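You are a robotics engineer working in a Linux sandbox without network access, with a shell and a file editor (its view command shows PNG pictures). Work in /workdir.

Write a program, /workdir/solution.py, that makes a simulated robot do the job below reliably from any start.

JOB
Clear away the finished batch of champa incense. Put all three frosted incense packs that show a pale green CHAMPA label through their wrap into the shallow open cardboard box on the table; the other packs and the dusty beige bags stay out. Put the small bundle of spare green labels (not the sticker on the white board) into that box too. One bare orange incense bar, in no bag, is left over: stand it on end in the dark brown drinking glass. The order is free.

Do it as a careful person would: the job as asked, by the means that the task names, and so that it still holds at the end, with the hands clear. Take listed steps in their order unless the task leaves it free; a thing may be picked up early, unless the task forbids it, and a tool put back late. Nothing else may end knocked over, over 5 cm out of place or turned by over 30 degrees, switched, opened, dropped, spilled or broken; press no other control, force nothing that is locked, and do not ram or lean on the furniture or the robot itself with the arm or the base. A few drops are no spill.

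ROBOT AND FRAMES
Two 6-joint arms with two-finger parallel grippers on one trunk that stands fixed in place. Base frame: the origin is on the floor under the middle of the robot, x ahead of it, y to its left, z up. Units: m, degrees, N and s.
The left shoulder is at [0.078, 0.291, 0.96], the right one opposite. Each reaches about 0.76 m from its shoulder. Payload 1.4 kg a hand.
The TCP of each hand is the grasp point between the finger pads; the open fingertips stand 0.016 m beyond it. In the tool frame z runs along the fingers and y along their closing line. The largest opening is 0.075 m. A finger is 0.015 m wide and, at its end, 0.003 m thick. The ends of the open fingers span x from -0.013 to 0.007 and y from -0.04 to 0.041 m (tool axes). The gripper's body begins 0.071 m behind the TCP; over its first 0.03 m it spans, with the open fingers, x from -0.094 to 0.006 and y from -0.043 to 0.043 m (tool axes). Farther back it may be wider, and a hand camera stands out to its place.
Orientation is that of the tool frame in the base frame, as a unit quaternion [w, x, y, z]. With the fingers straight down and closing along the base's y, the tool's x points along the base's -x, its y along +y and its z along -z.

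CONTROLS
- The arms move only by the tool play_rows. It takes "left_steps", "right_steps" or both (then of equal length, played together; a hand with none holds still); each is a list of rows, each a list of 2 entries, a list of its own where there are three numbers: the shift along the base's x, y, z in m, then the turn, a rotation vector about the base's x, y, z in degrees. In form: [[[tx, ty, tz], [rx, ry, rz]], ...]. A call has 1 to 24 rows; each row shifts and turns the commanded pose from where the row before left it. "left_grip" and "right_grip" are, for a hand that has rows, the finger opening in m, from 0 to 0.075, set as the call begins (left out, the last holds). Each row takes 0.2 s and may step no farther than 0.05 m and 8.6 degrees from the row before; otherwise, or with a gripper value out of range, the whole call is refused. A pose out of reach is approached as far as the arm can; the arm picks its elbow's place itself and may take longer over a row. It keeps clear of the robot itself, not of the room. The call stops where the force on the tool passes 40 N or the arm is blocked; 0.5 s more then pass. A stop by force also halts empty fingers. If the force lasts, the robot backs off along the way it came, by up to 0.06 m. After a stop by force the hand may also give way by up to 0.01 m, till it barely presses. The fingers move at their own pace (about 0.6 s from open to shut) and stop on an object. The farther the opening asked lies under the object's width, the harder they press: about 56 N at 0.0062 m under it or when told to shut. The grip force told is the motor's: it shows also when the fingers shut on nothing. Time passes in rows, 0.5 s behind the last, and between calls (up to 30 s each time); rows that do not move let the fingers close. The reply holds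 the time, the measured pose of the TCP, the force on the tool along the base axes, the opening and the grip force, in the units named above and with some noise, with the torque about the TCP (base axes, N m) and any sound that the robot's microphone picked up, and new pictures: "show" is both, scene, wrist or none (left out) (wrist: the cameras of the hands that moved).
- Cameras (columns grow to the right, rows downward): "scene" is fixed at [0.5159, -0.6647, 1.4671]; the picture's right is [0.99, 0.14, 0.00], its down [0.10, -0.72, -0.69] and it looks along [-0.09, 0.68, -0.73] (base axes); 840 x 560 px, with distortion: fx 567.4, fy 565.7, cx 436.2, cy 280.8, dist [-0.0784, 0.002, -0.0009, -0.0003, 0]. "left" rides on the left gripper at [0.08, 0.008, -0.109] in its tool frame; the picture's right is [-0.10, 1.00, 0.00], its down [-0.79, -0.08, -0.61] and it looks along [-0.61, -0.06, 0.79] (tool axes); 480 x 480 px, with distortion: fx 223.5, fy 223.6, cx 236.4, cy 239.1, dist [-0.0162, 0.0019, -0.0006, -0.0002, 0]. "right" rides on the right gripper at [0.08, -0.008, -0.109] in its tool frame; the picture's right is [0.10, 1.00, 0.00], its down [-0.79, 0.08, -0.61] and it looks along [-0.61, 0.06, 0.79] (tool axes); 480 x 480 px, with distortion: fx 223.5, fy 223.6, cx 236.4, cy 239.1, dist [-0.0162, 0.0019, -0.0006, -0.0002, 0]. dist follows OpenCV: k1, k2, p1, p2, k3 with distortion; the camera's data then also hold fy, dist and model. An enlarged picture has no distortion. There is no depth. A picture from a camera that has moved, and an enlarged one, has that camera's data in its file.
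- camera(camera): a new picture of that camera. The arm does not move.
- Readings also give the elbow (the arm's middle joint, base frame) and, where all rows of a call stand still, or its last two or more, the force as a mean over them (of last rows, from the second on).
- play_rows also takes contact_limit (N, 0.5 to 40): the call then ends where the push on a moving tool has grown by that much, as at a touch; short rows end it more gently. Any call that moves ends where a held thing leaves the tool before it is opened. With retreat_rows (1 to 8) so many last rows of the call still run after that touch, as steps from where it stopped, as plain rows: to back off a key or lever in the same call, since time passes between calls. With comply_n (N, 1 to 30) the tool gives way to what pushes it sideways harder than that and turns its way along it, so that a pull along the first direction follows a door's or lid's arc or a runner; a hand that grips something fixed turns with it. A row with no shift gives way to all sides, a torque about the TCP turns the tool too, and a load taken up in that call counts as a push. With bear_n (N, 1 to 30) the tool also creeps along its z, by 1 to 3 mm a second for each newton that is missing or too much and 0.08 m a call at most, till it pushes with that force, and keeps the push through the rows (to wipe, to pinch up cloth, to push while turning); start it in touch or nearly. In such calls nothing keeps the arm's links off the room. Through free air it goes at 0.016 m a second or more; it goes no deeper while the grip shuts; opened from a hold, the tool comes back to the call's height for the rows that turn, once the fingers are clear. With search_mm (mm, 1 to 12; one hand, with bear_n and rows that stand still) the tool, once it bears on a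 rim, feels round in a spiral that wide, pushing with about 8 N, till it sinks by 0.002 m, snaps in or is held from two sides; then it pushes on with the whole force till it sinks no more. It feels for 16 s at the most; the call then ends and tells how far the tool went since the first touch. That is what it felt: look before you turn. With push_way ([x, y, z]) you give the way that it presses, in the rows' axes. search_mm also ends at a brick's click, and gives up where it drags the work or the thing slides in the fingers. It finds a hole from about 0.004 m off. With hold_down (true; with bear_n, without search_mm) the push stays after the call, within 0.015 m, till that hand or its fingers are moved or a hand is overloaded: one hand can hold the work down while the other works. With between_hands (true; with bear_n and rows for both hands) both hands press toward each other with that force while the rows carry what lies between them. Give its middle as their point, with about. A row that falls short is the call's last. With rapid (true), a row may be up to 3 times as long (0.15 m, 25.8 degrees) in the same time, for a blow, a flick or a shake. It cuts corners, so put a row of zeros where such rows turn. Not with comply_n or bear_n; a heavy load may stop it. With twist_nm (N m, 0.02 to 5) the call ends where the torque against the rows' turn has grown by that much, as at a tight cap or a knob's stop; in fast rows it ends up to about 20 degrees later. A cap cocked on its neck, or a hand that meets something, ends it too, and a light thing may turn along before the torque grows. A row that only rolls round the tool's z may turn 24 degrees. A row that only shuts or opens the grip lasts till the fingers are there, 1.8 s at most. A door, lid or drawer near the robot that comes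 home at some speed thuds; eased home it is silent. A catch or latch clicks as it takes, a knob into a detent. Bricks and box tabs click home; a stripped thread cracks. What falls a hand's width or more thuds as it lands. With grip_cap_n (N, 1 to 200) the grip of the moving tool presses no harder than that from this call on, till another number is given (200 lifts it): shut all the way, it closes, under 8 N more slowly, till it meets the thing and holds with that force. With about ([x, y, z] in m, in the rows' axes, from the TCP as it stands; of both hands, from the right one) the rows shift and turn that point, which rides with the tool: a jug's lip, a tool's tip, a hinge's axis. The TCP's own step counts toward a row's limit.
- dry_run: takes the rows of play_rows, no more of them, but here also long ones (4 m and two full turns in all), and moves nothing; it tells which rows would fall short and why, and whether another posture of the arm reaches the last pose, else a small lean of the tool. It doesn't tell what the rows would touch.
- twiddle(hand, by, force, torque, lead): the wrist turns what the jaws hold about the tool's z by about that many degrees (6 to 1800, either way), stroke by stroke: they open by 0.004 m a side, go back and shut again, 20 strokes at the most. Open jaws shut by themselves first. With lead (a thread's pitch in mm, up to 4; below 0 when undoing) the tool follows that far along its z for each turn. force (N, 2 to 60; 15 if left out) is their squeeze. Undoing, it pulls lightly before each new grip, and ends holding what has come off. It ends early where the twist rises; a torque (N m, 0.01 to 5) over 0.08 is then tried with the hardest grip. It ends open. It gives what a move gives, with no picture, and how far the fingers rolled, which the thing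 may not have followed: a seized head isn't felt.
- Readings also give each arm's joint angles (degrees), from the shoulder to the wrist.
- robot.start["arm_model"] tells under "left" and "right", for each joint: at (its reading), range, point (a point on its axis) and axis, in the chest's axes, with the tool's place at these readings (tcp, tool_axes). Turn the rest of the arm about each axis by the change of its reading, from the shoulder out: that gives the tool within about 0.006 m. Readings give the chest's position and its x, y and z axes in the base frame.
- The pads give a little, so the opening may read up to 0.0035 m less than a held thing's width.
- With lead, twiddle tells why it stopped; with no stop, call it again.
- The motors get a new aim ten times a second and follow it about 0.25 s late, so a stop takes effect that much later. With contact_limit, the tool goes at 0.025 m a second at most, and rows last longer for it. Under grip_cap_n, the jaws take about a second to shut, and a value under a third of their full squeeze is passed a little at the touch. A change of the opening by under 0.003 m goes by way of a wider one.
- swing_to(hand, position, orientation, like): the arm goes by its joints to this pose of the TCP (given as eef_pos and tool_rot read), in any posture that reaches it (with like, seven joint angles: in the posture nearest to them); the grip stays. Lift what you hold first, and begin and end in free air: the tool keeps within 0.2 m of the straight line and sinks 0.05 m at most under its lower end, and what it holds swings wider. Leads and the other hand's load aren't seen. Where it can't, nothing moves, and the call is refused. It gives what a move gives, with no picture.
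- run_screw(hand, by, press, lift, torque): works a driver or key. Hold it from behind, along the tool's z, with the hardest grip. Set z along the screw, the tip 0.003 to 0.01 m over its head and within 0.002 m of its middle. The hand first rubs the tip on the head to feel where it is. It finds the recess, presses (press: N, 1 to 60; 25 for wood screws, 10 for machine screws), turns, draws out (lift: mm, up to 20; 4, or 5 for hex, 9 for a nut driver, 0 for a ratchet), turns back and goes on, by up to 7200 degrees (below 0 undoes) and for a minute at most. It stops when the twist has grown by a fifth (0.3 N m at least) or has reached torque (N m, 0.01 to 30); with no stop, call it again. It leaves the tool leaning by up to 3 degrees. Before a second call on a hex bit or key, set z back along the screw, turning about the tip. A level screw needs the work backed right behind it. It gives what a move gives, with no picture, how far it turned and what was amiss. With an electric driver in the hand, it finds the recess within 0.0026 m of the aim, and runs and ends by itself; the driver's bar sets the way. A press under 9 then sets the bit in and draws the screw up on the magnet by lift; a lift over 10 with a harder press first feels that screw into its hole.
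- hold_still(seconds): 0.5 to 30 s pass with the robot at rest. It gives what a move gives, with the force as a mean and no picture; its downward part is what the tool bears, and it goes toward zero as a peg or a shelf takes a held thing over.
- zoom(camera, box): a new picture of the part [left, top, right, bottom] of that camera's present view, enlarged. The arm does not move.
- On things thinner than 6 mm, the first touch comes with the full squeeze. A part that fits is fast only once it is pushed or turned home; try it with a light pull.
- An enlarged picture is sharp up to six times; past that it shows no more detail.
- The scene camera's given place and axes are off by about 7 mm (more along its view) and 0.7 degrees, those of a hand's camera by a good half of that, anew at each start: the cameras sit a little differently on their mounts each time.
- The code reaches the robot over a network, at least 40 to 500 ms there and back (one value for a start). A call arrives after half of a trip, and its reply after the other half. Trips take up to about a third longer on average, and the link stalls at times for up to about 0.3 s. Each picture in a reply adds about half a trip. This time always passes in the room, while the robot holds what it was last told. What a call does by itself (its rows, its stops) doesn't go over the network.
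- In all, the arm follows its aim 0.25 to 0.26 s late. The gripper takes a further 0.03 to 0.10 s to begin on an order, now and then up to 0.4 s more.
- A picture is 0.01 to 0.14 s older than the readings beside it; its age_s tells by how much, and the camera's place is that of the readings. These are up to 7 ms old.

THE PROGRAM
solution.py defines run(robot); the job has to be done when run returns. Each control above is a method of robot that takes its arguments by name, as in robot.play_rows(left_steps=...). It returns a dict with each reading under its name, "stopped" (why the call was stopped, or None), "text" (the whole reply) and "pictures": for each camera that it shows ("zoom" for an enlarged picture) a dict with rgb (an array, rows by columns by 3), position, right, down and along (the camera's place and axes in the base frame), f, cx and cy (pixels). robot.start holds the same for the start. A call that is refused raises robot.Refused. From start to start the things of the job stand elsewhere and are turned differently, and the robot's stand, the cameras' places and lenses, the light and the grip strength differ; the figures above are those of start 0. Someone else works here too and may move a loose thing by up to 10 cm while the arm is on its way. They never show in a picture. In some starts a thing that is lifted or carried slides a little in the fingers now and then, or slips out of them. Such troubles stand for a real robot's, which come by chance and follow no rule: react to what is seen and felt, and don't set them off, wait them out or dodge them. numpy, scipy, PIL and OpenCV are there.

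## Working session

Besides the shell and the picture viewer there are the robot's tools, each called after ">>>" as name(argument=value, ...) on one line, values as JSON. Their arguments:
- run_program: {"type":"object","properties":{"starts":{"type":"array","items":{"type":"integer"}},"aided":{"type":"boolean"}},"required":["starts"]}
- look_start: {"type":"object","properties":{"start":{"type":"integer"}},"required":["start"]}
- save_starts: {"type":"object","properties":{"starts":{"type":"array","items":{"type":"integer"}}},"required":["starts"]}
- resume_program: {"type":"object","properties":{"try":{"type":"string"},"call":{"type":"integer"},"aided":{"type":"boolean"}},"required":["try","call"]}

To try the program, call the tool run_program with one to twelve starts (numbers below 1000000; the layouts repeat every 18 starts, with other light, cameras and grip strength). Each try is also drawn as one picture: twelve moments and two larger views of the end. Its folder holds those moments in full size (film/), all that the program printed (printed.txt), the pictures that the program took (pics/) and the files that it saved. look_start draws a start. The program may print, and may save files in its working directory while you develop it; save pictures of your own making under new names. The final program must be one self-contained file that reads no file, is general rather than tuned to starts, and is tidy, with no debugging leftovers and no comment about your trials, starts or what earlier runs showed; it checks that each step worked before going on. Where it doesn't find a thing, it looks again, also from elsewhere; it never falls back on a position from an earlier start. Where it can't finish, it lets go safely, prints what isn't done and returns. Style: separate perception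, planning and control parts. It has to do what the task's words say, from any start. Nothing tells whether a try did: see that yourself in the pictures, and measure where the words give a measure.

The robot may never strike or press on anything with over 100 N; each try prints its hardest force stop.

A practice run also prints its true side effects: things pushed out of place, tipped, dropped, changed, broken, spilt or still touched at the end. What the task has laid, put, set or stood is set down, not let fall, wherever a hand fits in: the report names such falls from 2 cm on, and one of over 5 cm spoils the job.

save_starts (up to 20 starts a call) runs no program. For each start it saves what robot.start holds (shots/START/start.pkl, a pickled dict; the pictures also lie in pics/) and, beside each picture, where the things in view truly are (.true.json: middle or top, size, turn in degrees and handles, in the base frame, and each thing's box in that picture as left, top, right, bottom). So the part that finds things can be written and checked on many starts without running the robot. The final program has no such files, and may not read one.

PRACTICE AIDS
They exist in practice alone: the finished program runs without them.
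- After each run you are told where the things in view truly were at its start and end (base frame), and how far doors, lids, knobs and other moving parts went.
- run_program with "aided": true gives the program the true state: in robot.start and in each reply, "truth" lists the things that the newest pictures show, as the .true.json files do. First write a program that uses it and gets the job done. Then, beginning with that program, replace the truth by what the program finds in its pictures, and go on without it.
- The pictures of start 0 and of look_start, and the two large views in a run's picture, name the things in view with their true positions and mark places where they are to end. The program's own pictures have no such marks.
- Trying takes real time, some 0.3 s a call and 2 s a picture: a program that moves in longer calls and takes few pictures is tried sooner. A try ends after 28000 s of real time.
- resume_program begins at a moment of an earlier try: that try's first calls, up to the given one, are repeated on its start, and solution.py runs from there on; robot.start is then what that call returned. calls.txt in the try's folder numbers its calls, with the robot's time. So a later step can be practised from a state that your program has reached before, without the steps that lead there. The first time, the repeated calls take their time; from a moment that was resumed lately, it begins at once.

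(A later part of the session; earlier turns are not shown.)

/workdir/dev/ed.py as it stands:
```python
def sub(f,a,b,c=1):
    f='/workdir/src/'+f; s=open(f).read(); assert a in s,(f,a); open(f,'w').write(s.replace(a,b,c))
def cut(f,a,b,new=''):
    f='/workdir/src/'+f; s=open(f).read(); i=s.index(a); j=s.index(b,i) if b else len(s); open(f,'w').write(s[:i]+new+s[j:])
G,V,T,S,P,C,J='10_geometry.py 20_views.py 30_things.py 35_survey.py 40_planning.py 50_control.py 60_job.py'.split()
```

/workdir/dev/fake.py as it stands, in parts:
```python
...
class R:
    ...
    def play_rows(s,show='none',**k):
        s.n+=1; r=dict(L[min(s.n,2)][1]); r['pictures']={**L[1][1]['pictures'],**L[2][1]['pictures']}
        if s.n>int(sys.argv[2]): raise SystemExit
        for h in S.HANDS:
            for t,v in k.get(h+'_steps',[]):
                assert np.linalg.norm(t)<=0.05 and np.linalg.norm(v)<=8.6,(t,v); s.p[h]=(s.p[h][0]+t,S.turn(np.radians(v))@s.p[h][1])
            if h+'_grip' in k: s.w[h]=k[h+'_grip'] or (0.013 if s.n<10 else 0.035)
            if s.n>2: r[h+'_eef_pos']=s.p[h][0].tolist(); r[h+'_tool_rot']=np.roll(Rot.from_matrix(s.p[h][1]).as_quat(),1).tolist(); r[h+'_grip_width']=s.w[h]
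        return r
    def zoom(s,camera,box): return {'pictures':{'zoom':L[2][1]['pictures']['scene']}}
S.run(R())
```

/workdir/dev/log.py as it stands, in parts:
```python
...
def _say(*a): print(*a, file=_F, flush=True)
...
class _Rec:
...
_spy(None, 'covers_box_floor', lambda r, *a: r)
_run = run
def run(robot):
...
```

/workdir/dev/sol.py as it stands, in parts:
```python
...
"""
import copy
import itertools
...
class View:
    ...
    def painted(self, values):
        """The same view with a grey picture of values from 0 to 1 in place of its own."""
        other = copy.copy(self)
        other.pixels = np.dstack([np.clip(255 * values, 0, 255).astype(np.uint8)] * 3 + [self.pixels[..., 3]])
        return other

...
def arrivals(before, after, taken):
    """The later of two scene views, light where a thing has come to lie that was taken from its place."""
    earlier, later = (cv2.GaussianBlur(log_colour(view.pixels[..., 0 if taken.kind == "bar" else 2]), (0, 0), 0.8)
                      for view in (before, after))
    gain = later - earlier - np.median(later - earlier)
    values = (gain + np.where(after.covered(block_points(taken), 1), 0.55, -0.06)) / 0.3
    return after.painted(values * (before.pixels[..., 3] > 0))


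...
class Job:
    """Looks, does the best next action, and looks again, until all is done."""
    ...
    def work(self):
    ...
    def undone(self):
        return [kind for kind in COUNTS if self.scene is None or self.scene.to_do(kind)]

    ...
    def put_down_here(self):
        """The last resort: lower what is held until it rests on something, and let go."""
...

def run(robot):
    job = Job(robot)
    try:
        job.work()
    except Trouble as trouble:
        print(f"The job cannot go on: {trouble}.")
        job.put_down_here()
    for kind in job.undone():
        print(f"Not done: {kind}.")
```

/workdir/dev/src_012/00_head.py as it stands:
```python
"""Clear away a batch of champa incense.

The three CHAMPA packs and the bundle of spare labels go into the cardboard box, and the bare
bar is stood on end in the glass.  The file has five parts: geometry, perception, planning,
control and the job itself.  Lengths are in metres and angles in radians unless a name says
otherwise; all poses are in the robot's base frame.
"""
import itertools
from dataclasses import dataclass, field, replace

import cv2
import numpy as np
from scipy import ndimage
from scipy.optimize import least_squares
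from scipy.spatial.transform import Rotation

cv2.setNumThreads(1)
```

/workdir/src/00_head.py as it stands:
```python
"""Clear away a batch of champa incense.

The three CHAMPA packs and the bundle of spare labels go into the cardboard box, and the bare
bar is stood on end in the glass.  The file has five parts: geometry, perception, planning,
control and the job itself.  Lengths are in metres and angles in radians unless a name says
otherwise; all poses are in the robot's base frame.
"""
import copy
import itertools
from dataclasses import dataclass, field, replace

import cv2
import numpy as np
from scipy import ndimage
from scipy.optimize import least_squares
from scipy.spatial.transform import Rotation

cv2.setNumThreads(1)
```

View /workdir/pics/v.png

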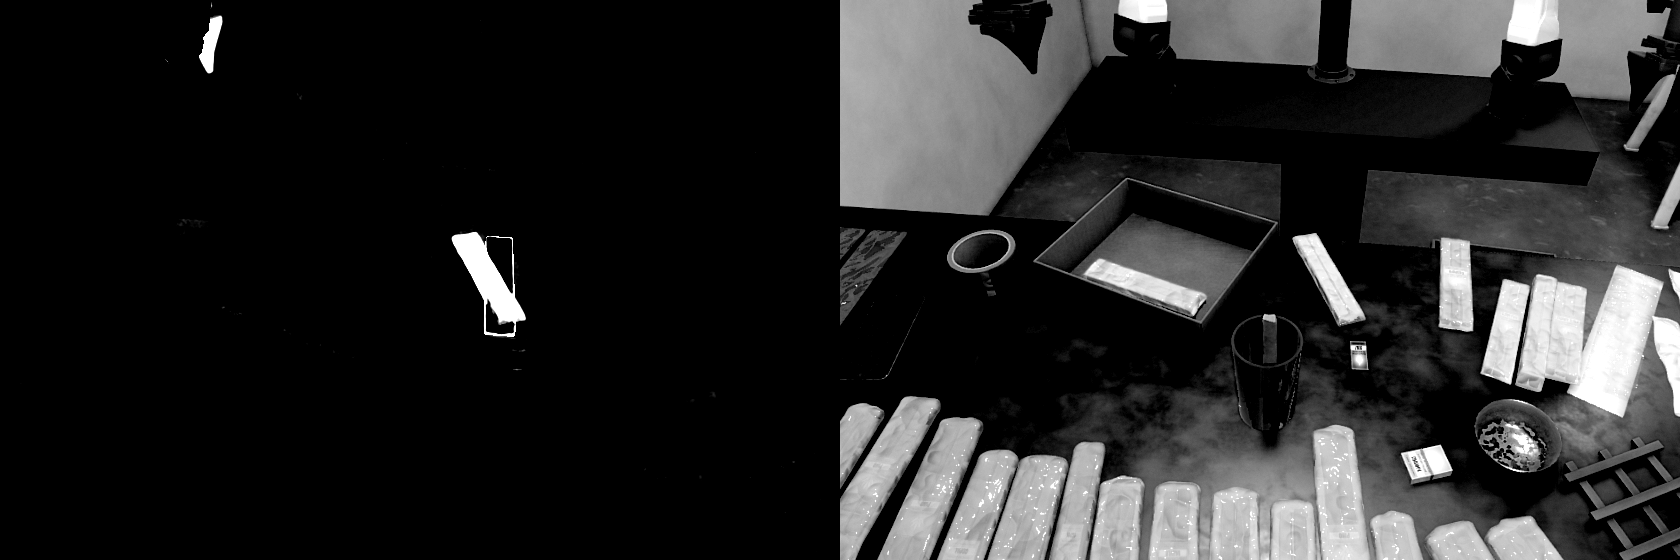

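```bash
cd /workdir/dev; cat > /tmp/e.py <<'E'
from ed import *
sub(T,'    return after.painted(values * (before.pixels[..., 3] > 0))','    return after.painted(ndimage.grey_opening(values, 5) * (before.pixels[..., 3] > 0))')
cut(J,'def run(robot):',None,'''def run(robot):
    job = Job(robot)
    try:
        job.work()
    except Exception as trouble:
        print(f"The job cannot go on: {trouble}.")
        with contextlib.suppress(Trouble):
            job.put_down_here()
    for kind in job.undone():
        print(f"Not done: {kind}.")
''')
sub('00_head.py','import copy','import contextlib\nimport copy')
s=open('log.py').read()
s=s[:s.index('_run = run')]+'''_run, _work = run, Job.work
def _w(job):
    try: _work(job)
    except Exception: _say(_tb.format_exc()); raise
Job.work = _w
def run(robot): _run(_Rec(robot))
'''
open('log.py','w').write(s)
E
PYTHONPATH=. python /tmp/e.py; python build.py log.py slip.py; python -m pyflakes sol.py 2>/dev/null | head; sed -i 's/(0.013 if s.n<10 else 0.035)/(0.013 if s.n<11 else 0.035)/' fake.py; timeout 500 python fake.py 22 40; cut -c1-170 /tmp/trace.txt | tail -60
```

```text
The job cannot go on: ([0.00670460839239595, -0.06059963008872837, 0.012928037117206359], [-2.0586752819367287, 1.9178376344389976, -0.22694122775752026]).
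Not done: bar.
Not done: pack.
Not done: bundle.
   #1 left rows 6 wall 0/0 t 1.6 p [356. 200. 924.] F [-3.  0.  1.] w 0.0749  
   #2 left rows 8 wall 0/0 t 3.8 p [ 199.  440. 1018.] F [ 0. -1. -3.] w 0.0749  
Traceback (most recent call last):
  File "/workdir/solution.py", line 2118, in _w
    try: _work(job)
         ~~~~~^^^^^
  File "/workdir/solution.py", line 1815, in work
    self.get_bearings()
    ~~~~~~~~~~~~~~~~~^^
  File "/workdir/solution.py", line 1848, in get_bearings
    reply = self.move_both({hand: self.park_pose(hand) for hand in HANDS}, "scene")
  File "/workdir/solution.py", line 1873, in move_both
    return self.body.follow({hand: between(self.body.joints(hand), arm_joints(hand, *pose), 30)
           ~~~~~~~~~~~~~~~~^^^^^^^^^^^^^^^^^^^^^^^^^^^^^^^^^^^^^^^^^^^^^^^^^^^^^^^^^^^^^^^^^^^^
  File "/workdir/solution.py", line 1716, in follow
    if self._play(steps, grips or {}, show=show if part is calls[-1] else "none"):
       ~~~~~~~~~~^^^^^^^^^^^^^^^^^^^^^^^^^^^^^^^^^^^^^^^^^^^^^^^^^^^^^^^^^^^^^^^^
  File "/workdir/solution.py", line 2137, in _play
    if p is None: return _play0(body, steps, grips, **o)
                         ~~~~~~^^^^^^^^^^^^^^^^^^^^^^^^^
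  File "/workdir/solution.py", line 1771, in _play
    self.reply = self.robot.play_rows(**options)
                 ~~~~~~~~~~~~~~~~~~~~^^^^^^^^^^^
  File "/workdir/solution.py", line 2083, in call
    t = _tm.time(); rep = getattr(s.r, name)(**k); s.n += 1; _pk.dump((name, k, _lean(rep)), s.f); s.f.flush()
                          ~~~~~~~~~~~~~~~~~~^^^^^
  File "/workdir/dev/fake.py", line 14, in play_rows
    assert np.linalg.norm(t)<=0.05 and np.linalg.norm(v)<=8.6,(t,v); s.p[h]=(s.p[h][0]+t,S.turn(np.radians(v))@s.p[h][1])
           ^^^^^^^^^^^^^^^^^^^^^^^^^^^^^^^^^^^^^^^^^^^^^^^^^^
AssertionError: ([0.00670460839239595, -0.06059963008872837, 0.012928037117206359], [-2.0586752819367287, 1.9178376344389976, -0.22694122775752026])
```

```bash
cd /workdir/dev; sed -i 's/^S.run(R())/S.Job.FIRST_LOOKS=S.Job.FIRST_LOOKS[:1]; S.run(R())/' fake.py; timeout 500 python fake.py 22 45; cut -c1-170 /tmp/trace.txt | grep -v '^   #' | tail -50
```

```text
calibrate edge 0.205 [[0.2, -0.2, 0.4, -1.5, -1.4, -2.4], [0.0, 0.6, 0.1, 0.0, -0.5, -0.6]]
find_holders box [ 359. -151.] 86 s0.76 glass [546. -64.] 0 s0.68
survey box [ 359. -151.] 86 s0.76 | glass [546. -64.] 0 s0.68 | bowl [ 336. -420.] 0 s0.89 | bowl [561. 285.] 0 s0.73 | pack [381. 166.] -6 s0.94 | pack [387. 203.] -5 s0
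next_action ==== put bar [340.  87.] 2 s0.85 left pitch -3 at [403.  89. 766.] open 46 to [541. -54. 901.] cost 2.3
locate n 186 shift [-2. -4.  4.] own [0.7, -0.7, 0.2, 0.2, 0.3, 0.5]
find_holders box [ 359. -152.] 86 s0.78 glass [546. -64.] 0 s0.68
confirm bar [341.  85.] 0 s0.85 | wrist: bar [342.  85.] 0 s0.79 like 0.86 -1.00
touch_down height -14.0 off [ -0.  -0. -14.]
find_holders box [ 359. -152.] 86 s0.73 glass [546. -64.] 0 s0.68
find_bar_foot [ -7. -17.   1.] s0.50 expected foot [546. -64. 929.] top [ 546.  -64. 1099.]
find_bar_foot [-23. -33.   6.] s0.39 expected foot [553. -46. 908.] top [ 553.  -46. 1078.]
touch_down height -22.0 off [  0.   0. -22.]
find_holders box [ 359. -152.] 86 s0.78 glass [546. -64.] 0 s0.68
bar_in_glass 0.50
find_holders box [ 359. -152.] 86 s0.78 glass [546. -64.] 0 s0.68
survey box [ 359. -152.] 86 s0.78 | glass [546. -64.] 0 s0.68 | bowl [ 336. -420.] 0 s0.89 | bowl [561. 285.] 0 s0.73 | pack [381. 166.] -6 s0.94 | pack [387. 203.] -5 s0
next_action ==== push pack [387. 203.] -5 s0.77 left pitch -0 at [494. 192. 766.] open 8 to [361. 205. 766.] cost 2.2
locate n 159 shift [ 0. -6.  1.] own [0.6, 0.5, -1.1, 0.6, -0.4, 0.5]
find_holders box [ 359. -152.] 86 s0.78 glass [546. -64.] 0 s0.68
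confirm pack [387. 203.] -6 s0.77 | wrist: pack [387. 203.] -6 s0.65 like 0.65 0.99
touch_down height -12.0 off [ -0.   0. -12.]
find_holders box [ 359. -152.] 86 s0.78 glass [546. -64.] 0 s0.68
survey box [ 359. -152.] 86 s0.78 | glass [546. -64.] 0 s0.68 | bowl [ 336. -420.] 0 s0.89 | bowl [561. 285.] 0 s0.73 | pack [381. 166.] -6 s0.94 | pack [375. 243.] -5 s0
next_action ==== push pack [387. 203.] -5 s0.77 left pitch -0 at [494. 192. 766.] open 8 to [361. 205. 766.] cost 2.2
locate n 162 shift [ 0. -3.  0.] own [0.3, 0.4, -0.8, 0.5, -0.2, 0.2]
find_holders box [ 359. -152.] 86 s0.78 glass [546. -64.] 0 s0.68
confirm pack [387. 203.] -6 s0.77 | wrist: pack [387. 203.] -6 s0.66 like 0.65 0.99
touch_down height -12.0 off [  0.   0. -12.]
find_holders box [ 359. -152.] 86 s0.78 glass [546. -64.] 0 s0.68
survey box [ 359. -152.] 86 s0.78 | glass [546. -64.] 0 s0.68 | bowl [ 336. -420.] 0 s0.89 | bowl [561. 285.] 0 s0.73 | pack [381. 166.] -6 s0.94 | pack [375. 243.] -5 s0
next_action ==== push pack [387. 203.] -5 s0.77 left pitch -0 at [494. 192. 766.] open 8 to [361. 205. 766.] cost 2.2
locate n 168 shift [ 0. -2. -0.] own [0.2, 0.4, -0.6, 0.4, -0.1, 0.2]
find_holders box [ 359. -152.] 86 s0.78 glass [546. -64.] 0 s0.68
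confirm pack [387. 203.] -6 s0.77 | wrist: pack [388. 203.] -6 s0.65 like 0.65 0.99
touch_down height -12.0 off [ -0.   0. -12.]
find_holders box [ 359. -152.] 86 s0.78 glass [546. -64.] 0 s0.68
survey box [ 359. -152.] 86 s0.78 | glass [546. -64.] 0 s0.68 | bowl [ 336. -420.] 0 s0.89 | bowl [561. 285.] 0 s0.73 | pack [381. 166.] -6 s0.94 | pack [375. 243.] -5 s0
next_action ==== push pack [387. 203.] -5 s0.77 left pitch -0 at [494. 192. 766.] open 8 to [361. 205. 766.] cost 2.2
locate n 170 shift [ 0. -1. -0.] own [0.1, 0.3, -0.5, 0.3, -0.1, 0.1]
find_holders box [ 359. -152.] 86 s0.78 glass [546. -64.] 0 s0.68
confirm pack [387. 203.] -6 s0.77 | wrist: pack [388. 203.] -6 s0.65 like 0.65 0.99
touch_down height -12.0 off [  0.   0. -12.]
find_holders box [ 359. -152.] 86 s0.78 glass [546. -64.] 0 s0.68
survey box [ 359. -152.] 86 s0.78 | glass [546. -64.] 0 s0.68 | bowl [ 336. -420.] 0 s0.89 | bowl [561. 285.] 0 s0.73 | pack [381. 166.] -6 s0.94 | pack [375. 243.] -5 s0
next_action ==== push pack [387. 203.] -5 s0.77 left pitch -0 at [494. 192. 766.] open 8 to [361. 205. 766.] cost 2.2
locate n 165 shift [ 0. -0. -0.] own [0.0, 0.2, -0.3, 0.2, -0.0, 0.0]
find_holders box [ 359. -152.] 86 s0.78 glass [546. -64.] 0 s0.68
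confirm pack [387. 203.] -6 s0.77 | wrist: pack [388. 203.] -6 s0.65 like 0.65 0.99
```

>>> run_program(starts=[80,81,82,83,84,85,86,87,88,89,90,91], aided=true)

```text
start 80: the program ran to its end; ended at 541 s after 176 calls; force stops 0; side effects: none; picture: runs/013_start80/film.png
truly, at the start (base frame, m): incense bar middle [0.417, 0.062, 0.755], turned 122.0 degrees; tumbler top [0.638, 0.019, 0.754], turned -179.0 degrees; incense pack middle [0.478, 0.165, 0.757], turned -96.0 degrees; order box top [0.421, -0.167, 0.754], turned -109.0 degrees; incense pack middle [0.486, 0.201, 0.758], turned -97.0 degrees; bundle of champa labels middle [0.691, 0.198, 0.755], turned -100.0 degrees; incense pack middle [0.472, 0.242, 0.757], turned -97.0 degrees; tape strip middle [0.3, 0.085, 0.75], turned -90.0 degrees; tape strip middle [0.3, 0.029, 0.75], turned -84.0 degrees; open order box middle [0.421, -0.167, 0.785], turned -109.0 degrees; incense pack middle [0.465, 0.313, 0.757], turned -107.0 degrees; label slip middle [0.529, 0.115, 0.751]; incense pack middle [0.469, 0.352, 0.763], turned -106.0 degrees; incense pack middle [0.465, 0.392, 0.761], turned -106.0 degrees; packing tape roll middle [0.437, -0.421, 0.774], turned -90.0 degrees; dark brown glass tumbler middle [0.638, 0.019, 0.813], turned -179.0 degrees
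truly, at the end (base frame, m): incense bar middle [0.646, 0.039, 0.839], turned -38.0 degrees; tumbler top [0.638, 0.019, 0.754], turned -179.0 degrees; incense pack middle [0.429, -0.139, 0.761], turned -108.0 degrees; order box top [0.424, -0.172, 0.754], turned -109.0 degrees; incense pack middle [0.416, -0.222, 0.762], turned -107.0 degrees; bundle of champa labels middle [0.368, -0.141, 0.773], turned 164.0 degrees; incense pack middle [0.422, -0.181, 0.761], turned -107.0 degrees; packing tape roll middle [0.437, -0.421, 0.774], turned -90.0 degrees; sealed bundle of cellophane bags middle [0.454, 0.471, 0.752]; incense pack middle [0.465, 0.392, 0.761], turned -106.0 degrees; incense pack middle [0.469, 0.352, 0.763], turned -106.0 degrees; incense pack middle [0.465, 0.313, 0.757], turned -107.0 degrees; open order box middle [0.424, -0.172, 0.785], turned -109.0 degrees; new cellophane bag middle [0.488, -0.625, 0.75]; mobile phone middle [0.575, -0.515, 0.754], turned -82.0 degrees; new cellophane bag middle [0.488, -0.705, 0.75]
Another try is needed: it has slipped from the fingers.
Another try is needed: the fingers have not got down beside it.
Another try is needed: it has slipped from the fingers.

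start 81: the program ran to its end; ended at 598 s after 198 calls; force stops 0; side effects: pack champa was dropped, not set down; incense pack was let fall 7 cm into its place; picture: runs/013_start81/film.png
truly, at the start (base frame, m): incense bar middle [0.42, 0.02, 0.755], turned -90.0 degrees; tumbler top [0.607, -0.058, 0.754], turned -11.0 degrees; incense pack middle [0.335, 0.074, 0.757], turned -85.0 degrees; order box top [0.457, -0.269, 0.754], turned -89.0 degrees; incense pack middle [0.436, 0.151, 0.758], turned -97.0 degrees; bundle of champa labels middle [0.589, 0.148, 0.755], turned 16.0 degrees; incense pack middle [0.422, 0.192, 0.757], turned -97.0 degrees; tape strip middle [0.25, 0.035, 0.75], turned -90.0 degrees; tape strip middle [0.25, -0.021, 0.75], turned -84.0 degrees; open order box middle [0.457, -0.269, 0.785], turned -89.0 degrees; label slip middle [0.479, 0.065, 0.751]; incense pack middle [0.415, 0.263, 0.757], turned -107.0 degrees; incense pack middle [0.419, 0.302, 0.763], turned -106.0 degrees; incense pack middle [0.415, 0.342, 0.761], turned -106.0 degrees; dark brown glass tumbler middle [0.607, -0.058, 0.813], turned -11.0 degrees; packing tape roll middle [0.387, -0.471, 0.774], turned -90.0 degrees
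truly, at the end (base frame, m): incense bar middle [0.621, -0.053, 0.839], turned 2.0 degrees; tumbler top [0.607, -0.058, 0.754], turned -11.0 degrees; incense pack middle [0.458, -0.289, 0.761], turned -90.0 degrees; order box top [0.457, -0.269, 0.754], turned -89.0 degrees; incense pack middle [0.445, -0.228, 0.762], turned 91.0 degrees; bundle of champa labels middle [0.454, -0.316, 0.768], turned -90.0 degrees; incense pack middle [0.455, -0.261, 0.776], turned 90.0 degrees; packing tape roll middle [0.387, -0.471, 0.774], turned -90.0 degrees; new cellophane bag middle [0.399, 0.427, 0.755]; sealed bundle of cellophane bags middle [0.404, 0.421, 0.752]; incense pack middle [0.415, 0.342, 0.761], turned -106.0 degrees; incense pack middle [0.419, 0.302, 0.763], turned -106.0 degrees; incense pack middle [0.415, 0.263, 0.757], turned -107.0 degrees; open order box middle [0.457, -0.269, 0.785], turned -89.0 degrees; mobile phone middle [0.525, -0.565, 0.754], turned -82.0 degrees; new cellophane bag middle [0.438, -0.675, 0.75]
Another try is needed: it has slipped from the fingers.
Another try is needed: it has slipped from the fingers.
Another try is needed: it is not where it was seen.

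start 82: the program ran to its end; ended at 338 s after 126 calls; force stops 0; side effects: pack champa tipped; picture: runs/013_start82/film.png
truly, at the start (base frame, m): incense bar middle [0.298, 0.075, 0.755], turned -63.0 degrees; tumbler top [0.561, -0.059, 0.754], turned -168.0 degrees; incense pack middle [0.378, 0.165, 0.757], turned -96.0 degrees; order box top [0.33, -0.123, 0.754], turned -79.0 degrees; incense pack middle [0.386, 0.201, 0.758], turned -97.0 degrees; bundle of champa labels middle [0.602, 0.2, 0.755], turned 70.0 degrees; incense pack middle [0.372, 0.242, 0.757], turned -97.0 degrees; open order box middle [0.33, -0.123, 0.785], turned -79.0 degrees; tape strip middle [0.2, 0.085, 0.75], turned -90.0 degrees; tape strip middle [0.2, 0.029, 0.75], turned -84.0 degrees; label slip middle [0.429, 0.115, 0.751]; incense pack middle [0.365, 0.313, 0.757], turned -107.0 degrees; incense pack middle [0.369, 0.352, 0.763], turned -106.0 degrees; incense pack middle [0.365, 0.392, 0.761], turned -106.0 degrees; dark brown glass tumbler middle [0.561, -0.059, 0.813], turned -168.0 degrees; small steel bowl middle [0.56, 0.288, 0.77], turned -90.0 degrees
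truly, at the end (base frame, m): incense bar middle [0.563, -0.04, 0.838], turned 158.0 degrees; tumbler top [0.561, -0.059, 0.754], turned -168.0 degrees; incense pack middle [0.327, -0.092, 0.761], turned -78.0 degrees; order box top [0.33, -0.123, 0.754], turned -79.0 degrees; incense pack middle [0.327, -0.125, 0.771], turned 54.0 degrees; bundle of champa labels middle [0.285, -0.089, 0.773], turned -8.0 degrees; incense pack middle [0.335, -0.156, 0.761], turned -80.0 degrees; packing tape roll middle [0.337, -0.421, 0.774], turned -90.0 degrees; new cellophane bag middle [0.349, 0.477, 0.755]; sealed bundle of cellophane bags middle [0.354, 0.471, 0.752]; incense pack middle [0.365, 0.392, 0.761], turned -106.0 degrees; incense pack middle [0.369, 0.352, 0.763], turned -106.0 degrees; crumpled empty bag middle [0.348, 0.602, 0.762]; incense pack middle [0.365, 0.313, 0.757], turned -107.0 degrees; crumpled empty bag middle [0.409, 0.532, 0.757]; new cellophane bag middle [0.388, -0.625, 0.75]
Another try is needed: it has slipped from the fingers.
Another try is needed: it has slipped from the fingers.
Another try is needed: it has slipped from the fingers.
Another try is needed: it is not where it was seen.

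start 83: the program ran to its end; ended at 349 s after 115 calls; force stops 0; side effects: none; picture: runs/013_start83/film.png
truly, at the start (base frame, m): incense bar middle [0.381, 0.067, 0.755], turned -127.0 degrees; tumbler top [0.618, -0.021, 0.754], turned -12.0 degrees; incense pack middle [0.428, 0.165, 0.757], turned -96.0 degrees; order box top [0.356, -0.165, 0.754], turned -100.0 degrees; incense pack middle [0.436, 0.202, 0.758], turned -97.0 degrees; bundle of champa labels middle [0.657, 0.192, 0.755], turned 178.0 degrees; incense pack middle [0.422, 0.242, 0.757], turned -97.0 degrees; open order box middle [0.356, -0.165, 0.785], turned -100.0 degrees; tape strip middle [0.25, 0.085, 0.75], turned -90.0 degrees; tape strip middle [0.25, 0.029, 0.75], turned -84.0 degrees; label slip middle [0.479, 0.115, 0.751]; incense pack middle [0.415, 0.313, 0.757], turned -107.0 degrees; incense pack middle [0.419, 0.352, 0.763], turned -106.0 degrees; incense pack middle [0.415, 0.392, 0.761], turned -106.0 degrees; dark brown glass tumbler middle [0.618, -0.021, 0.813], turned -12.0 degrees; small steel bowl middle [0.61, 0.288, 0.77], turned -90.0 degrees
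truly, at the end (base frame, m): incense bar middle [0.611, -0.016, 0.839], turned 90.0 degrees; tumbler top [0.618, -0.021, 0.754], turned -12.0 degrees; incense pack middle [0.35, -0.105, 0.761], turned -96.0 degrees; order box top [0.356, -0.165, 0.754], turned -100.0 degrees; incense pack middle [0.35, -0.196, 0.762], turned 80.0 degrees; bundle of champa labels middle [0.368, -0.162, 0.768], turned -96.0 degrees; incense pack middle [0.359, -0.133, 0.77], turned -96.0 degrees; packing tape roll middle [0.387, -0.421, 0.774], turned -90.0 degrees; new cellophane bag middle [0.399, 0.477, 0.755]; sealed bundle of cellophane bags middle [0.404, 0.471, 0.752]; incense pack middle [0.415, 0.392, 0.761], turned -106.0 degrees; incense pack middle [0.419, 0.352, 0.763], turned -106.0 degrees; incense pack middle [0.415, 0.313, 0.757], turned -107.0 degrees; crumpled empty bag middle [0.398, 0.603, 0.762]; crumpled empty bag middle [0.459, 0.532, 0.757]; new cellophane bag middle [0.438, -0.625, 0.75]
Another try is needed: it has slipped from the fingers.
Another try is needed: it has slipped from the fingers.

start 84: the program ran to its end; ended at 472 s after 164 calls; force stops 0; side effects: pack champa was dropped, not set down; incense pack was let fall 11 cm into its place; picture: runs/013_start84/film.png
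truly, at the start (base frame, m): incense bar middle [0.396, 0.025, 0.755], turned -115.0 degrees; tumbler top [0.673, -0.054, 0.754], turned -27.0 degrees; incense pack middle [0.478, 0.115, 0.757], turned -96.0 degrees; order box top [0.443, -0.171, 0.754], turned -88.0 degrees; incense pack middle [0.486, 0.151, 0.758], turned -97.0 degrees; bundle of champa labels middle [0.616, 0.063, 0.755], turned 44.0 degrees; incense pack middle [0.472, 0.192, 0.757], turned -97.0 degrees; open order box middle [0.443, -0.171, 0.785], turned -88.0 degrees; incense pack middle [0.465, 0.263, 0.757], turned -107.0 degrees; incense pack middle [0.469, 0.302, 0.763], turned -106.0 degrees; label slip middle [0.529, 0.065, 0.751]; incense pack middle [0.465, 0.342, 0.761], turned -106.0 degrees; sealed bundle of cellophane bags middle [0.454, 0.421, 0.752]; new cellophane bag middle [0.449, 0.427, 0.755]; small steel bowl middle [0.66, 0.238, 0.77], turned -90.0 degrees
truly, at the end (base frame, m): incense bar middle [0.689, -0.048, 0.839], turned 114.0 degrees; incense pack middle [0.441, -0.139, 0.761], turned -88.0 degrees; order box top [0.443, -0.172, 0.754], turned -88.0 degrees; incense pack middle [0.447, -0.2, 0.762], turned -88.0 degrees; bundle of champa labels middle [0.616, 0.063, 0.755], turned 44.0 degrees; incense pack middle [0.447, -0.128, 0.774], turned -85.0 degrees; new cellophane bag middle [0.449, 0.427, 0.755]; packing tape roll middle [0.437, -0.471, 0.774], turned -90.0 degrees; sealed bundle of cellophane bags middle [0.454, 0.421, 0.752]; crumpled empty bag middle [0.448, 0.552, 0.762]; incense pack middle [0.465, 0.342, 0.761], turned -106.0 degrees; incense pack middle [0.469, 0.302, 0.763], turned -106.0 degrees; crumpled empty bag middle [0.509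, 0.482, 0.757]; incense pack middle [0.465, 0.263, 0.757], turned -107.0 degrees; open order box middle [0.443, -0.172, 0.785], turned -88.0 degrees; new cellophane bag middle [0.488, -0.675, 0.75]
Another try is needed: it has slipped from the fingers.
Another try is needed: the fingers have not closed on it.
Another try is needed: the fingers have not closed on it.
Another try is needed: the fingers have not closed on it.
Another try is needed: the fingers have not closed on it.
Another try is needed: the fingers have not closed on it.
Not done: pack.
Not done: bundle.

start 85: the program ran to its end; ended at 376 s after 123 calls; force stops 0; side effects: pack champa was dropped, not set down; incense pack was let fall 5 cm into its place; picture: runs/013_start85/film.png
truly, at the start (base frame, m): incense bar middle [0.371, 0.032, 0.755], turned -90.0 degrees; tumbler top [0.597, -0.093, 0.754], turned 38.0 degrees; incense pack middle [0.428, 0.115, 0.757], turned -96.0 degrees; order box top [0.413, -0.128, 0.754], turned 4.0 degrees; incense pack middle [0.436, 0.151, 0.758], turned -97.0 degrees; bundle of champa labels middle [0.555, 0.046, 0.755], turned -72.0 degrees; incense pack middle [0.422, 0.192, 0.757], turned -97.0 degrees; open order box middle [0.413, -0.128, 0.785], turned 4.0 degrees; tape strip middle [0.25, -0.021, 0.75], turned -84.0 degrees; label slip middle [0.479, 0.065, 0.751]; incense pack middle [0.415, 0.263, 0.757], turned -107.0 degrees; incense pack middle [0.419, 0.302, 0.763], turned -106.0 degrees; dark brown glass tumbler middle [0.597, -0.093, 0.813], turned 38.0 degrees; incense pack middle [0.415, 0.342, 0.761], turned -106.0 degrees; packing tape roll middle [0.387, -0.471, 0.774], turned -90.0 degrees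; sealed bundle of cellophane bags middle [0.404, 0.421, 0.752]
truly, at the end (base frame, m): incense bar middle [0.61, -0.088, 0.839], turned 103.0 degrees; incense pack middle [0.446, -0.104, 0.761], turned -178.0 degrees; order box top [0.424, -0.125, 0.754], turned 4.0 degrees; incense pack middle [0.39, -0.131, 0.762], turned 3.0 degrees; bundle of champa labels middle [0.417, -0.145, 0.788], turned -4.0 degrees; incense pack middle [0.415, -0.133, 0.776], turned -177.0 degrees; packing tape roll middle [0.387, -0.471, 0.774], turned -90.0 degrees; new cellophane bag middle [0.399, 0.427, 0.755]; sealed bundle of cellophane bags middle [0.404, 0.421, 0.752]; crumpled empty bag middle [0.398, 0.552, 0.762]; incense pack middle [0.415, 0.342, 0.761], turned -106.0 degrees; incense pack middle [0.419, 0.302, 0.763], turned -106.0 degrees; crumpled empty bag middle [0.459, 0.482, 0.757]; incense pack middle [0.415, 0.263, 0.757], turned -107.0 degrees; new cellophane bag middle [0.438, -0.675, 0.75]; mobile phone middle [0.525, -0.565, 0.754], turned -82.0 degrees
Another try is needed: it has slipped from the fingers.
Another try is needed: it is not where it was seen.
Another try is needed: it has slipped from the fingers.

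start 86: the program ran to its end; ended at 500 s after 159 calls; force stops 1, the hardest at 40 N; side effects: none; picture: runs/013_start86/film.png
truly, at the start (base frame, m): incense bar middle [0.368, 0.106, 0.755], turned -91.0 degrees; tumbler top [0.615, -0.016, 0.754], turned -80.0 degrees; incense pack middle [0.428, 0.165, 0.757], turned -96.0 degrees; order box top [0.44, -0.144, 0.754], turned 180.0 degrees; incense pack middle [0.436, 0.201, 0.758], turned -97.0 degrees; bundle of champa labels middle [0.52, 0.038, 0.755], turned -98.0 degrees; incense pack middle [0.422, 0.242, 0.757], turned -97.0 degrees; tape strip middle [0.25, 0.085, 0.75], turned -90.0 degrees; tape strip middle [0.25, 0.029, 0.75], turned -84.0 degrees; open order box middle [0.44, -0.144, 0.785], turned 180.0 degrees; label slip middle [0.479, 0.115, 0.75]; incense pack middle [0.415, 0.313, 0.757], turned -107.0 degrees; incense pack middle [0.419, 0.352, 0.763], turned -106.0 degrees; incense pack middle [0.415, 0.392, 0.761], turned -106.0 degrees; dark brown glass tumbler middle [0.615, -0.016, 0.813], turned -80.0 degrees; small steel bowl middle [0.61, 0.288, 0.77], turned -90.0 degrees
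truly, at the end (base frame, m): incense bar middle [0.619, 0.041, 0.761], turned 114.0 degrees; tumbler top [0.615, -0.016, 0.754], turned -80.0 degrees; incense pack middle [0.406, -0.125, 0.761], turned 177.0 degrees; order box top [0.44, -0.144, 0.754], turned 180.0 degrees; incense pack middle [0.47, -0.14, 0.762], turned -2.0 degrees; bundle of champa labels middle [0.411, -0.076, 0.775], turned 29.0 degrees; incense pack middle [0.464, -0.162, 0.78], turned -150.0 degrees; packing tape roll middle [0.387, -0.421, 0.774], turned -90.0 degrees; new cellophane bag middle [0.399, 0.477, 0.755]; sealed bundle of cellophane bags middle [0.404, 0.471, 0.752]; incense pack middle [0.415, 0.392, 0.761], turned -106.0 degrees; incense pack middle [0.419, 0.352, 0.763], turned -106.0 degrees; incense pack middle [0.415, 0.313, 0.757], turned -107.0 degrees; new cellophane bag middle [0.438, -0.625, 0.75]; mobile phone middle [0.525, -0.515, 0.754], turned -82.0 degrees; new cellophane bag middle [0.438, -0.705, 0.75]
Another try is needed: it has slipped from the fingers.
Another try is needed: it has slipped from the fingers.
Not done: bar.

start 87: the program ran to its end; ended at 472 s after 174 calls; force stops 0; side effects: none; picture: runs/013_start87/film.png
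truly, at the start (base frame, m): incense bar middle [0.495, 0.011, 0.755], turned 82.0 degrees; tumbler top [0.677, -0.083, 0.754], turned -152.0 degrees; incense pack middle [0.478, 0.115, 0.757], turned -96.0 degrees; order box top [0.406, -0.238, 0.754], turned -11.0 degrees; incense pack middle [0.486, 0.151, 0.758], turned -97.0 degrees; bundle of champa labels middle [0.659, 0.144, 0.755], turned 24.0 degrees; incense pack middle [0.472, 0.192, 0.757], turned -97.0 degrees; open order box middle [0.406, -0.238, 0.785], turned -11.0 degrees; incense pack middle [0.465, 0.263, 0.757], turned -107.0 degrees; label slip middle [0.529, 0.065, 0.751]; incense pack middle [0.469, 0.302, 0.763], turned -106.0 degrees; incense pack middle [0.465, 0.342, 0.761], turned -106.0 degrees; packing tape roll middle [0.437, -0.471, 0.774], turned -90.0 degrees; dark brown glass tumbler middle [0.677, -0.083, 0.813], turned -152.0 degrees
truly, at the end (base frame, m): incense bar middle [0.687, -0.095, 0.839], turned 74.0 degrees; tumbler top [0.677, -0.083, 0.754], turned -152.0 degrees; incense pack middle [0.372, -0.212, 0.761], turned -12.0 degrees; order box top [0.406, -0.238, 0.754], turned -11.0 degrees; incense pack middle [0.433, -0.266, 0.762], turned 169.0 degrees; bundle of champa labels middle [0.375, -0.22, 0.773], turned -11.0 degrees; incense pack middle [0.41, -0.231, 0.771], turned 169.0 degrees; packing tape roll middle [0.437, -0.471, 0.774], turned -90.0 degrees; new cellophane bag middle [0.449, 0.427, 0.755]; sealed bundle of cellophane bags middle [0.454, 0.421, 0.752]; open order box middle [0.406, -0.238, 0.785], turned -11.0 degrees; crumpled empty bag middle [0.448, 0.552, 0.762]; incense pack middle [0.465, 0.342, 0.761], turned -106.0 degrees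; incense pack middle [0.469, 0.302, 0.763], turned -106.0 degrees; crumpled empty bag middle [0.509, 0.482, 0.757]; incense pack middle [0.465, 0.263, 0.757], turned -107.0 degrees
Another try is needed: it has slipped from the fingers.
Another try is needed: its foot is not seen over the glass.
Another try is needed: it has slipped from the fingers.

start 88: the program ran to its end; ended at 413 s after 153 calls; force stops 0; side effects: none; picture: runs/013_start88/film.png
truly, at the start (base frame, m): incense bar middle [0.406, 0.079, 0.755], turned 94.0 degrees; tumbler top [0.638, -0.094, 0.754], turned 174.0 degrees; incense pack middle [0.428, 0.165, 0.757], turned -96.0 degrees; order box top [0.445, -0.099, 0.754], turned 11.0 degrees; incense pack middle [0.436, 0.201, 0.758], turned -97.0 degrees; bundle of champa labels middle [0.582, 0.188, 0.755], turned -35.0 degrees; incense pack middle [0.422, 0.242, 0.757], turned -97.0 degrees; incense pack middle [0.415, 0.313, 0.757], turned -107.0 degrees; incense pack middle [0.419, 0.352, 0.763], turned -106.0 degrees; tape strip middle [0.25, 0.029, 0.75], turned -84.0 degrees; incense pack middle [0.415, 0.392, 0.761], turned -106.0 degrees; open order box middle [0.445, -0.099, 0.785], turned 11.0 degrees; tape strip middle [0.25, 0.085, 0.75], turned -90.0 degrees; label slip middle [0.479, 0.115, 0.751]; sealed bundle of cellophane bags middle [0.404, 0.471, 0.752]; new cellophane bag middle [0.399, 0.477, 0.755]
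truly, at the end (base frame, m): incense bar middle [0.646, -0.095, 0.839], turned -90.0 degrees; tumbler top [0.638, -0.094, 0.754], turned 174.0 degrees; incense pack middle [0.407, -0.103, 0.761], turned -170.0 degrees; order box top [0.445, -0.099, 0.754], turned 11.0 degrees; incense pack middle [0.446, -0.102, 0.77], turned 11.0 degrees; bundle of champa labels middle [0.477, -0.027, 0.773], turned -162.0 degrees; incense pack middle [0.48, -0.102, 0.761], turned 11.0 degrees; packing tape roll middle [0.387, -0.421, 0.774], turned -90.0 degrees; new cellophane bag middle [0.399, 0.477, 0.755]; sealed bundle of cellophane bags middle [0.404, 0.471, 0.752]; incense pack middle [0.415, 0.392, 0.761], turned -106.0 degrees; incense pack middle [0.419, 0.352, 0.763], turned -106.0 degrees; incense pack middle [0.415, 0.313, 0.757], turned -107.0 degrees; crumpled empty bag middle [0.459, 0.532, 0.757]; new cellophane bag middle [0.438, -0.625, 0.75]; mobile phone middle [0.525, -0.515, 0.754], turned -82.0 degrees
Another try is needed: it has slipped from the fingers.
Another try is needed: it has slipped from the fingers.

start 89: the program ran to its end; ended at 469 s after 173 calls; force stops 0; side effects: loose bar was dropped, not set down; pack champa was dropped, not set down; incense pack was let fall 9 cm into its place; picture: runs/013_start89/film.png
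truly, at the start (base frame, m): incense bar middle [0.375, 0.012, 0.755], turned -110.0 degrees; tumbler top [0.63, -0.128, 0.754], turned -55.0 degrees; incense pack middle [0.428, 0.115, 0.757], turned -96.0 degrees; order box top [0.395, -0.252, 0.754], turned -99.0 degrees; incense pack middle [0.436, 0.151, 0.758], turned -97.0 degrees; bundle of champa labels middle [0.566, 0.065, 0.755], turned 66.0 degrees; incense pack middle [0.422, 0.192, 0.757], turned -97.0 degrees; tape strip middle [0.25, 0.035, 0.75], turned -90.0 degrees; tape strip middle [0.25, -0.021, 0.75], turned -84.0 degrees; open order box middle [0.395, -0.252, 0.785], turned -99.0 degrees; label slip middle [0.479, 0.065, 0.751]; incense pack middle [0.415, 0.263, 0.757], turned -107.0 degrees; incense pack middle [0.419, 0.302, 0.763], turned -106.0 degrees; dark brown glass tumbler middle [0.63, -0.128, 0.813], turned -55.0 degrees; incense pack middle [0.415, 0.342, 0.761], turned -106.0 degrees; packing tape roll middle [0.387, -0.471, 0.774], turned -90.0 degrees
truly, at the end (base frame, m): incense bar middle [0.704, -0.093, 0.765], turned -96.0 degrees; tumbler top [0.63, -0.128, 0.754], turned -55.0 degrees; incense pack middle [0.379, -0.244, 0.761], turned -101.0 degrees; order box top [0.396, -0.252, 0.754], turned -99.0 degrees; incense pack middle [0.393, -0.288, 0.762], turned 78.0 degrees; bundle of champa labels middle [0.35, -0.221, 0.786], turned -11.0 degrees; incense pack middle [0.41, -0.238, 0.774], turned -106.0 degrees; packing tape roll middle [0.387, -0.471, 0.774], turned -90.0 degrees; new cellophane bag middle [0.399, 0.427, 0.755]; sealed bundle of cellophane bags middle [0.404, 0.421, 0.752]; crumpled empty bag middle [0.398, 0.552, 0.762]; incense pack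 middle [0.415, 0.342, 0.761], turned -106.0 degrees; incense pack middle [0.419, 0.302, 0.763], turned -106.0 degrees; crumpled empty bag middle [0.459, 0.482, 0.757]; open order box middle [0.396, -0.252, 0.785], turned -99.0 degrees; incense pack middle [0.415, 0.263, 0.757], turned -107.0 degrees
Another try is needed: it has slipped from the fingers.
Another try is needed: it has slipped from the fingers.
Another try is needed: it has slipped from the fingers.
Another try is needed: the fingers have not closed on it.
Another try is needed: the fingers have not closed on it.
Another try is needed: the fingers have not closed on it.
Not done: bar.
Not done: pack.

start 90: the program ran to its end; ended at 422 s after 157 calls; force stops 0; side effects: tape strip tipped; tape strip on the floor; tape strip was pushed out of place; picture: runs/013_start90/film.png
truly, at the start (base frame, m): incense bar middle [0.47, 0.02, 0.755], turned -90.0 degrees; tumbler top [0.627, -0.043, 0.754], turned -157.0 degrees; incense pack middle [0.362, 0.083, 0.757], turned 84.0 degrees; order box top [0.414, -0.216, 0.754], turned -19.0 degrees; incense pack middle [0.486, 0.151, 0.758], turned -97.0 degrees; bundle of champa labels middle [0.686, 0.141, 0.755], turned 19.0 degrees; incense pack middle [0.472, 0.192, 0.757], turned -97.0 degrees; open order box middle [0.414, -0.216, 0.785], turned -19.0 degrees; incense pack middle [0.465, 0.263, 0.757], turned -107.0 degrees; incense pack middle [0.469, 0.302, 0.763], turned -106.0 degrees; incense pack middle [0.465, 0.342, 0.761], turned -106.0 degrees; label slip middle [0.529, 0.065, 0.751]; sealed bundle of cellophane bags middle [0.454, 0.421, 0.752]; new cellophane bag middle [0.449, 0.427, 0.755]; packing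 tape roll middle [0.437, -0.471, 0.774], turned -90.0 degrees; dark brown glass tumbler middle [0.627, -0.043, 0.813], turned -157.0 degrees
truly, at the end (base frame, m): incense bar middle [0.635, -0.039, 0.839], turned 92.0 degrees; tumbler top [0.627, -0.043, 0.754], turned -157.0 degrees; incense pack middle [0.442, -0.229, 0.761], turned 160.0 degrees; order box top [0.411, -0.215, 0.754], turned -20.0 degrees; incense pack middle [0.385, -0.218, 0.762], turned -18.0 degrees; bundle of champa labels middle [0.409, -0.217, 0.782], turned -36.0 degrees; incense pack middle [0.424, -0.224, 0.774], turned 162.0 degrees; packing tape roll middle [0.437, -0.471, 0.774], turned -90.0 degrees; new cellophane bag middle [0.449, 0.427, 0.755]; sealed bundle of cellophane bags middle [0.454, 0.421, 0.752]; crumpled empty bag middle [0.448, 0.552, 0.762]; open order box middle [0.411, -0.215, 0.785], turned -20.0 degrees; incense pack middle [0.465, 0.342, 0.761], turned -106.0 degrees; incense pack middle [0.469, 0.302, 0.763], turned -106.0 degrees; crumpled empty bag middle [0.509, 0.482, 0.757]; incense pack middle [0.465, 0.263, 0.757], turned -107.0 degrees
Another try is needed: it has slipped from the fingers.
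Another try is needed: it has slipped from the fingers.
Another try is needed: it is not where it was seen.

start 91: the program ran to its end; ended at 316 s after 114 calls; force stops 0; side effects: none; picture: runs/013_start91/film.png
truly, at the start (base frame, m): incense bar middle [0.382, 0.004, 0.755], turned 78.0 degrees; tumbler top [0.61, -0.081, 0.754], turned 108.0 degrees; incense pack middle [0.428, 0.115, 0.757], turned -96.0 degrees; order box top [0.38, -0.164, 0.754], turned 97.0 degrees; incense pack middle [0.436, 0.151, 0.758], turned -97.0 degrees; bundle of champa labels middle [0.624, 0.135, 0.755], turned 121.0 degrees; incense pack middle [0.422, 0.192, 0.757], turned -97.0 degrees; open order box middle [0.38, -0.164, 0.785], turned 97.0 degrees; tape strip middle [0.25, 0.035, 0.75], turned -90.0 degrees; tape strip middle [0.25, -0.021, 0.75], turned -84.0 degrees; incense pack middle [0.415, 0.263, 0.757], turned -107.0 degrees; label slip middle [0.479, 0.065, 0.751]; incense pack middle [0.419, 0.302, 0.763], turned -106.0 degrees; dark brown glass tumbler middle [0.61, -0.081, 0.813], turned 108.0 degrees; incense pack middle [0.415, 0.342, 0.761], turned -106.0 degrees; packing tape roll middle [0.387, -0.471, 0.774], turned -90.0 degrees
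truly, at the end (base frame, m): incense bar middle [0.611, -0.083, 0.839], turned -83.0 degrees; tumbler top [0.61, -0.081, 0.754], turned 108.0 degrees; incense pack middle [0.363, -0.138, 0.761], turned -83.0 degrees; order box top [0.38, -0.164, 0.754], turned 97.0 degrees; incense pack middle [0.389, -0.196, 0.762], turned 97.0 degrees; bundle of champa labels middle [0.386, -0.148, 0.787], turned 6.0 degrees; incense pack middle [0.381, -0.165, 0.776], turned -96.0 degrees; packing tape roll middle [0.387, -0.471, 0.774], turned -90.0 degrees; new cellophane bag middle [0.399, 0.427, 0.755]; sealed bundle of cellophane bags middle [0.404, 0.421, 0.752]; crumpled empty bag middle [0.398, 0.552, 0.762]; incense pack middle [0.415, 0.342, 0.761], turned -106.0 degrees; incense pack middle [0.419, 0.302, 0.763], turned -106.0 degrees; crumpled empty bag middle [0.459, 0.482, 0.757]; incense pack middle [0.415, 0.263, 0.757], turned -107.0 degrees; open order box middle [0.38, -0.164, 0.785], turned 97.0 degrees
Another try is needed: it has slipped from the fingers.
Another try is needed: it has slipped from the fingers.
```

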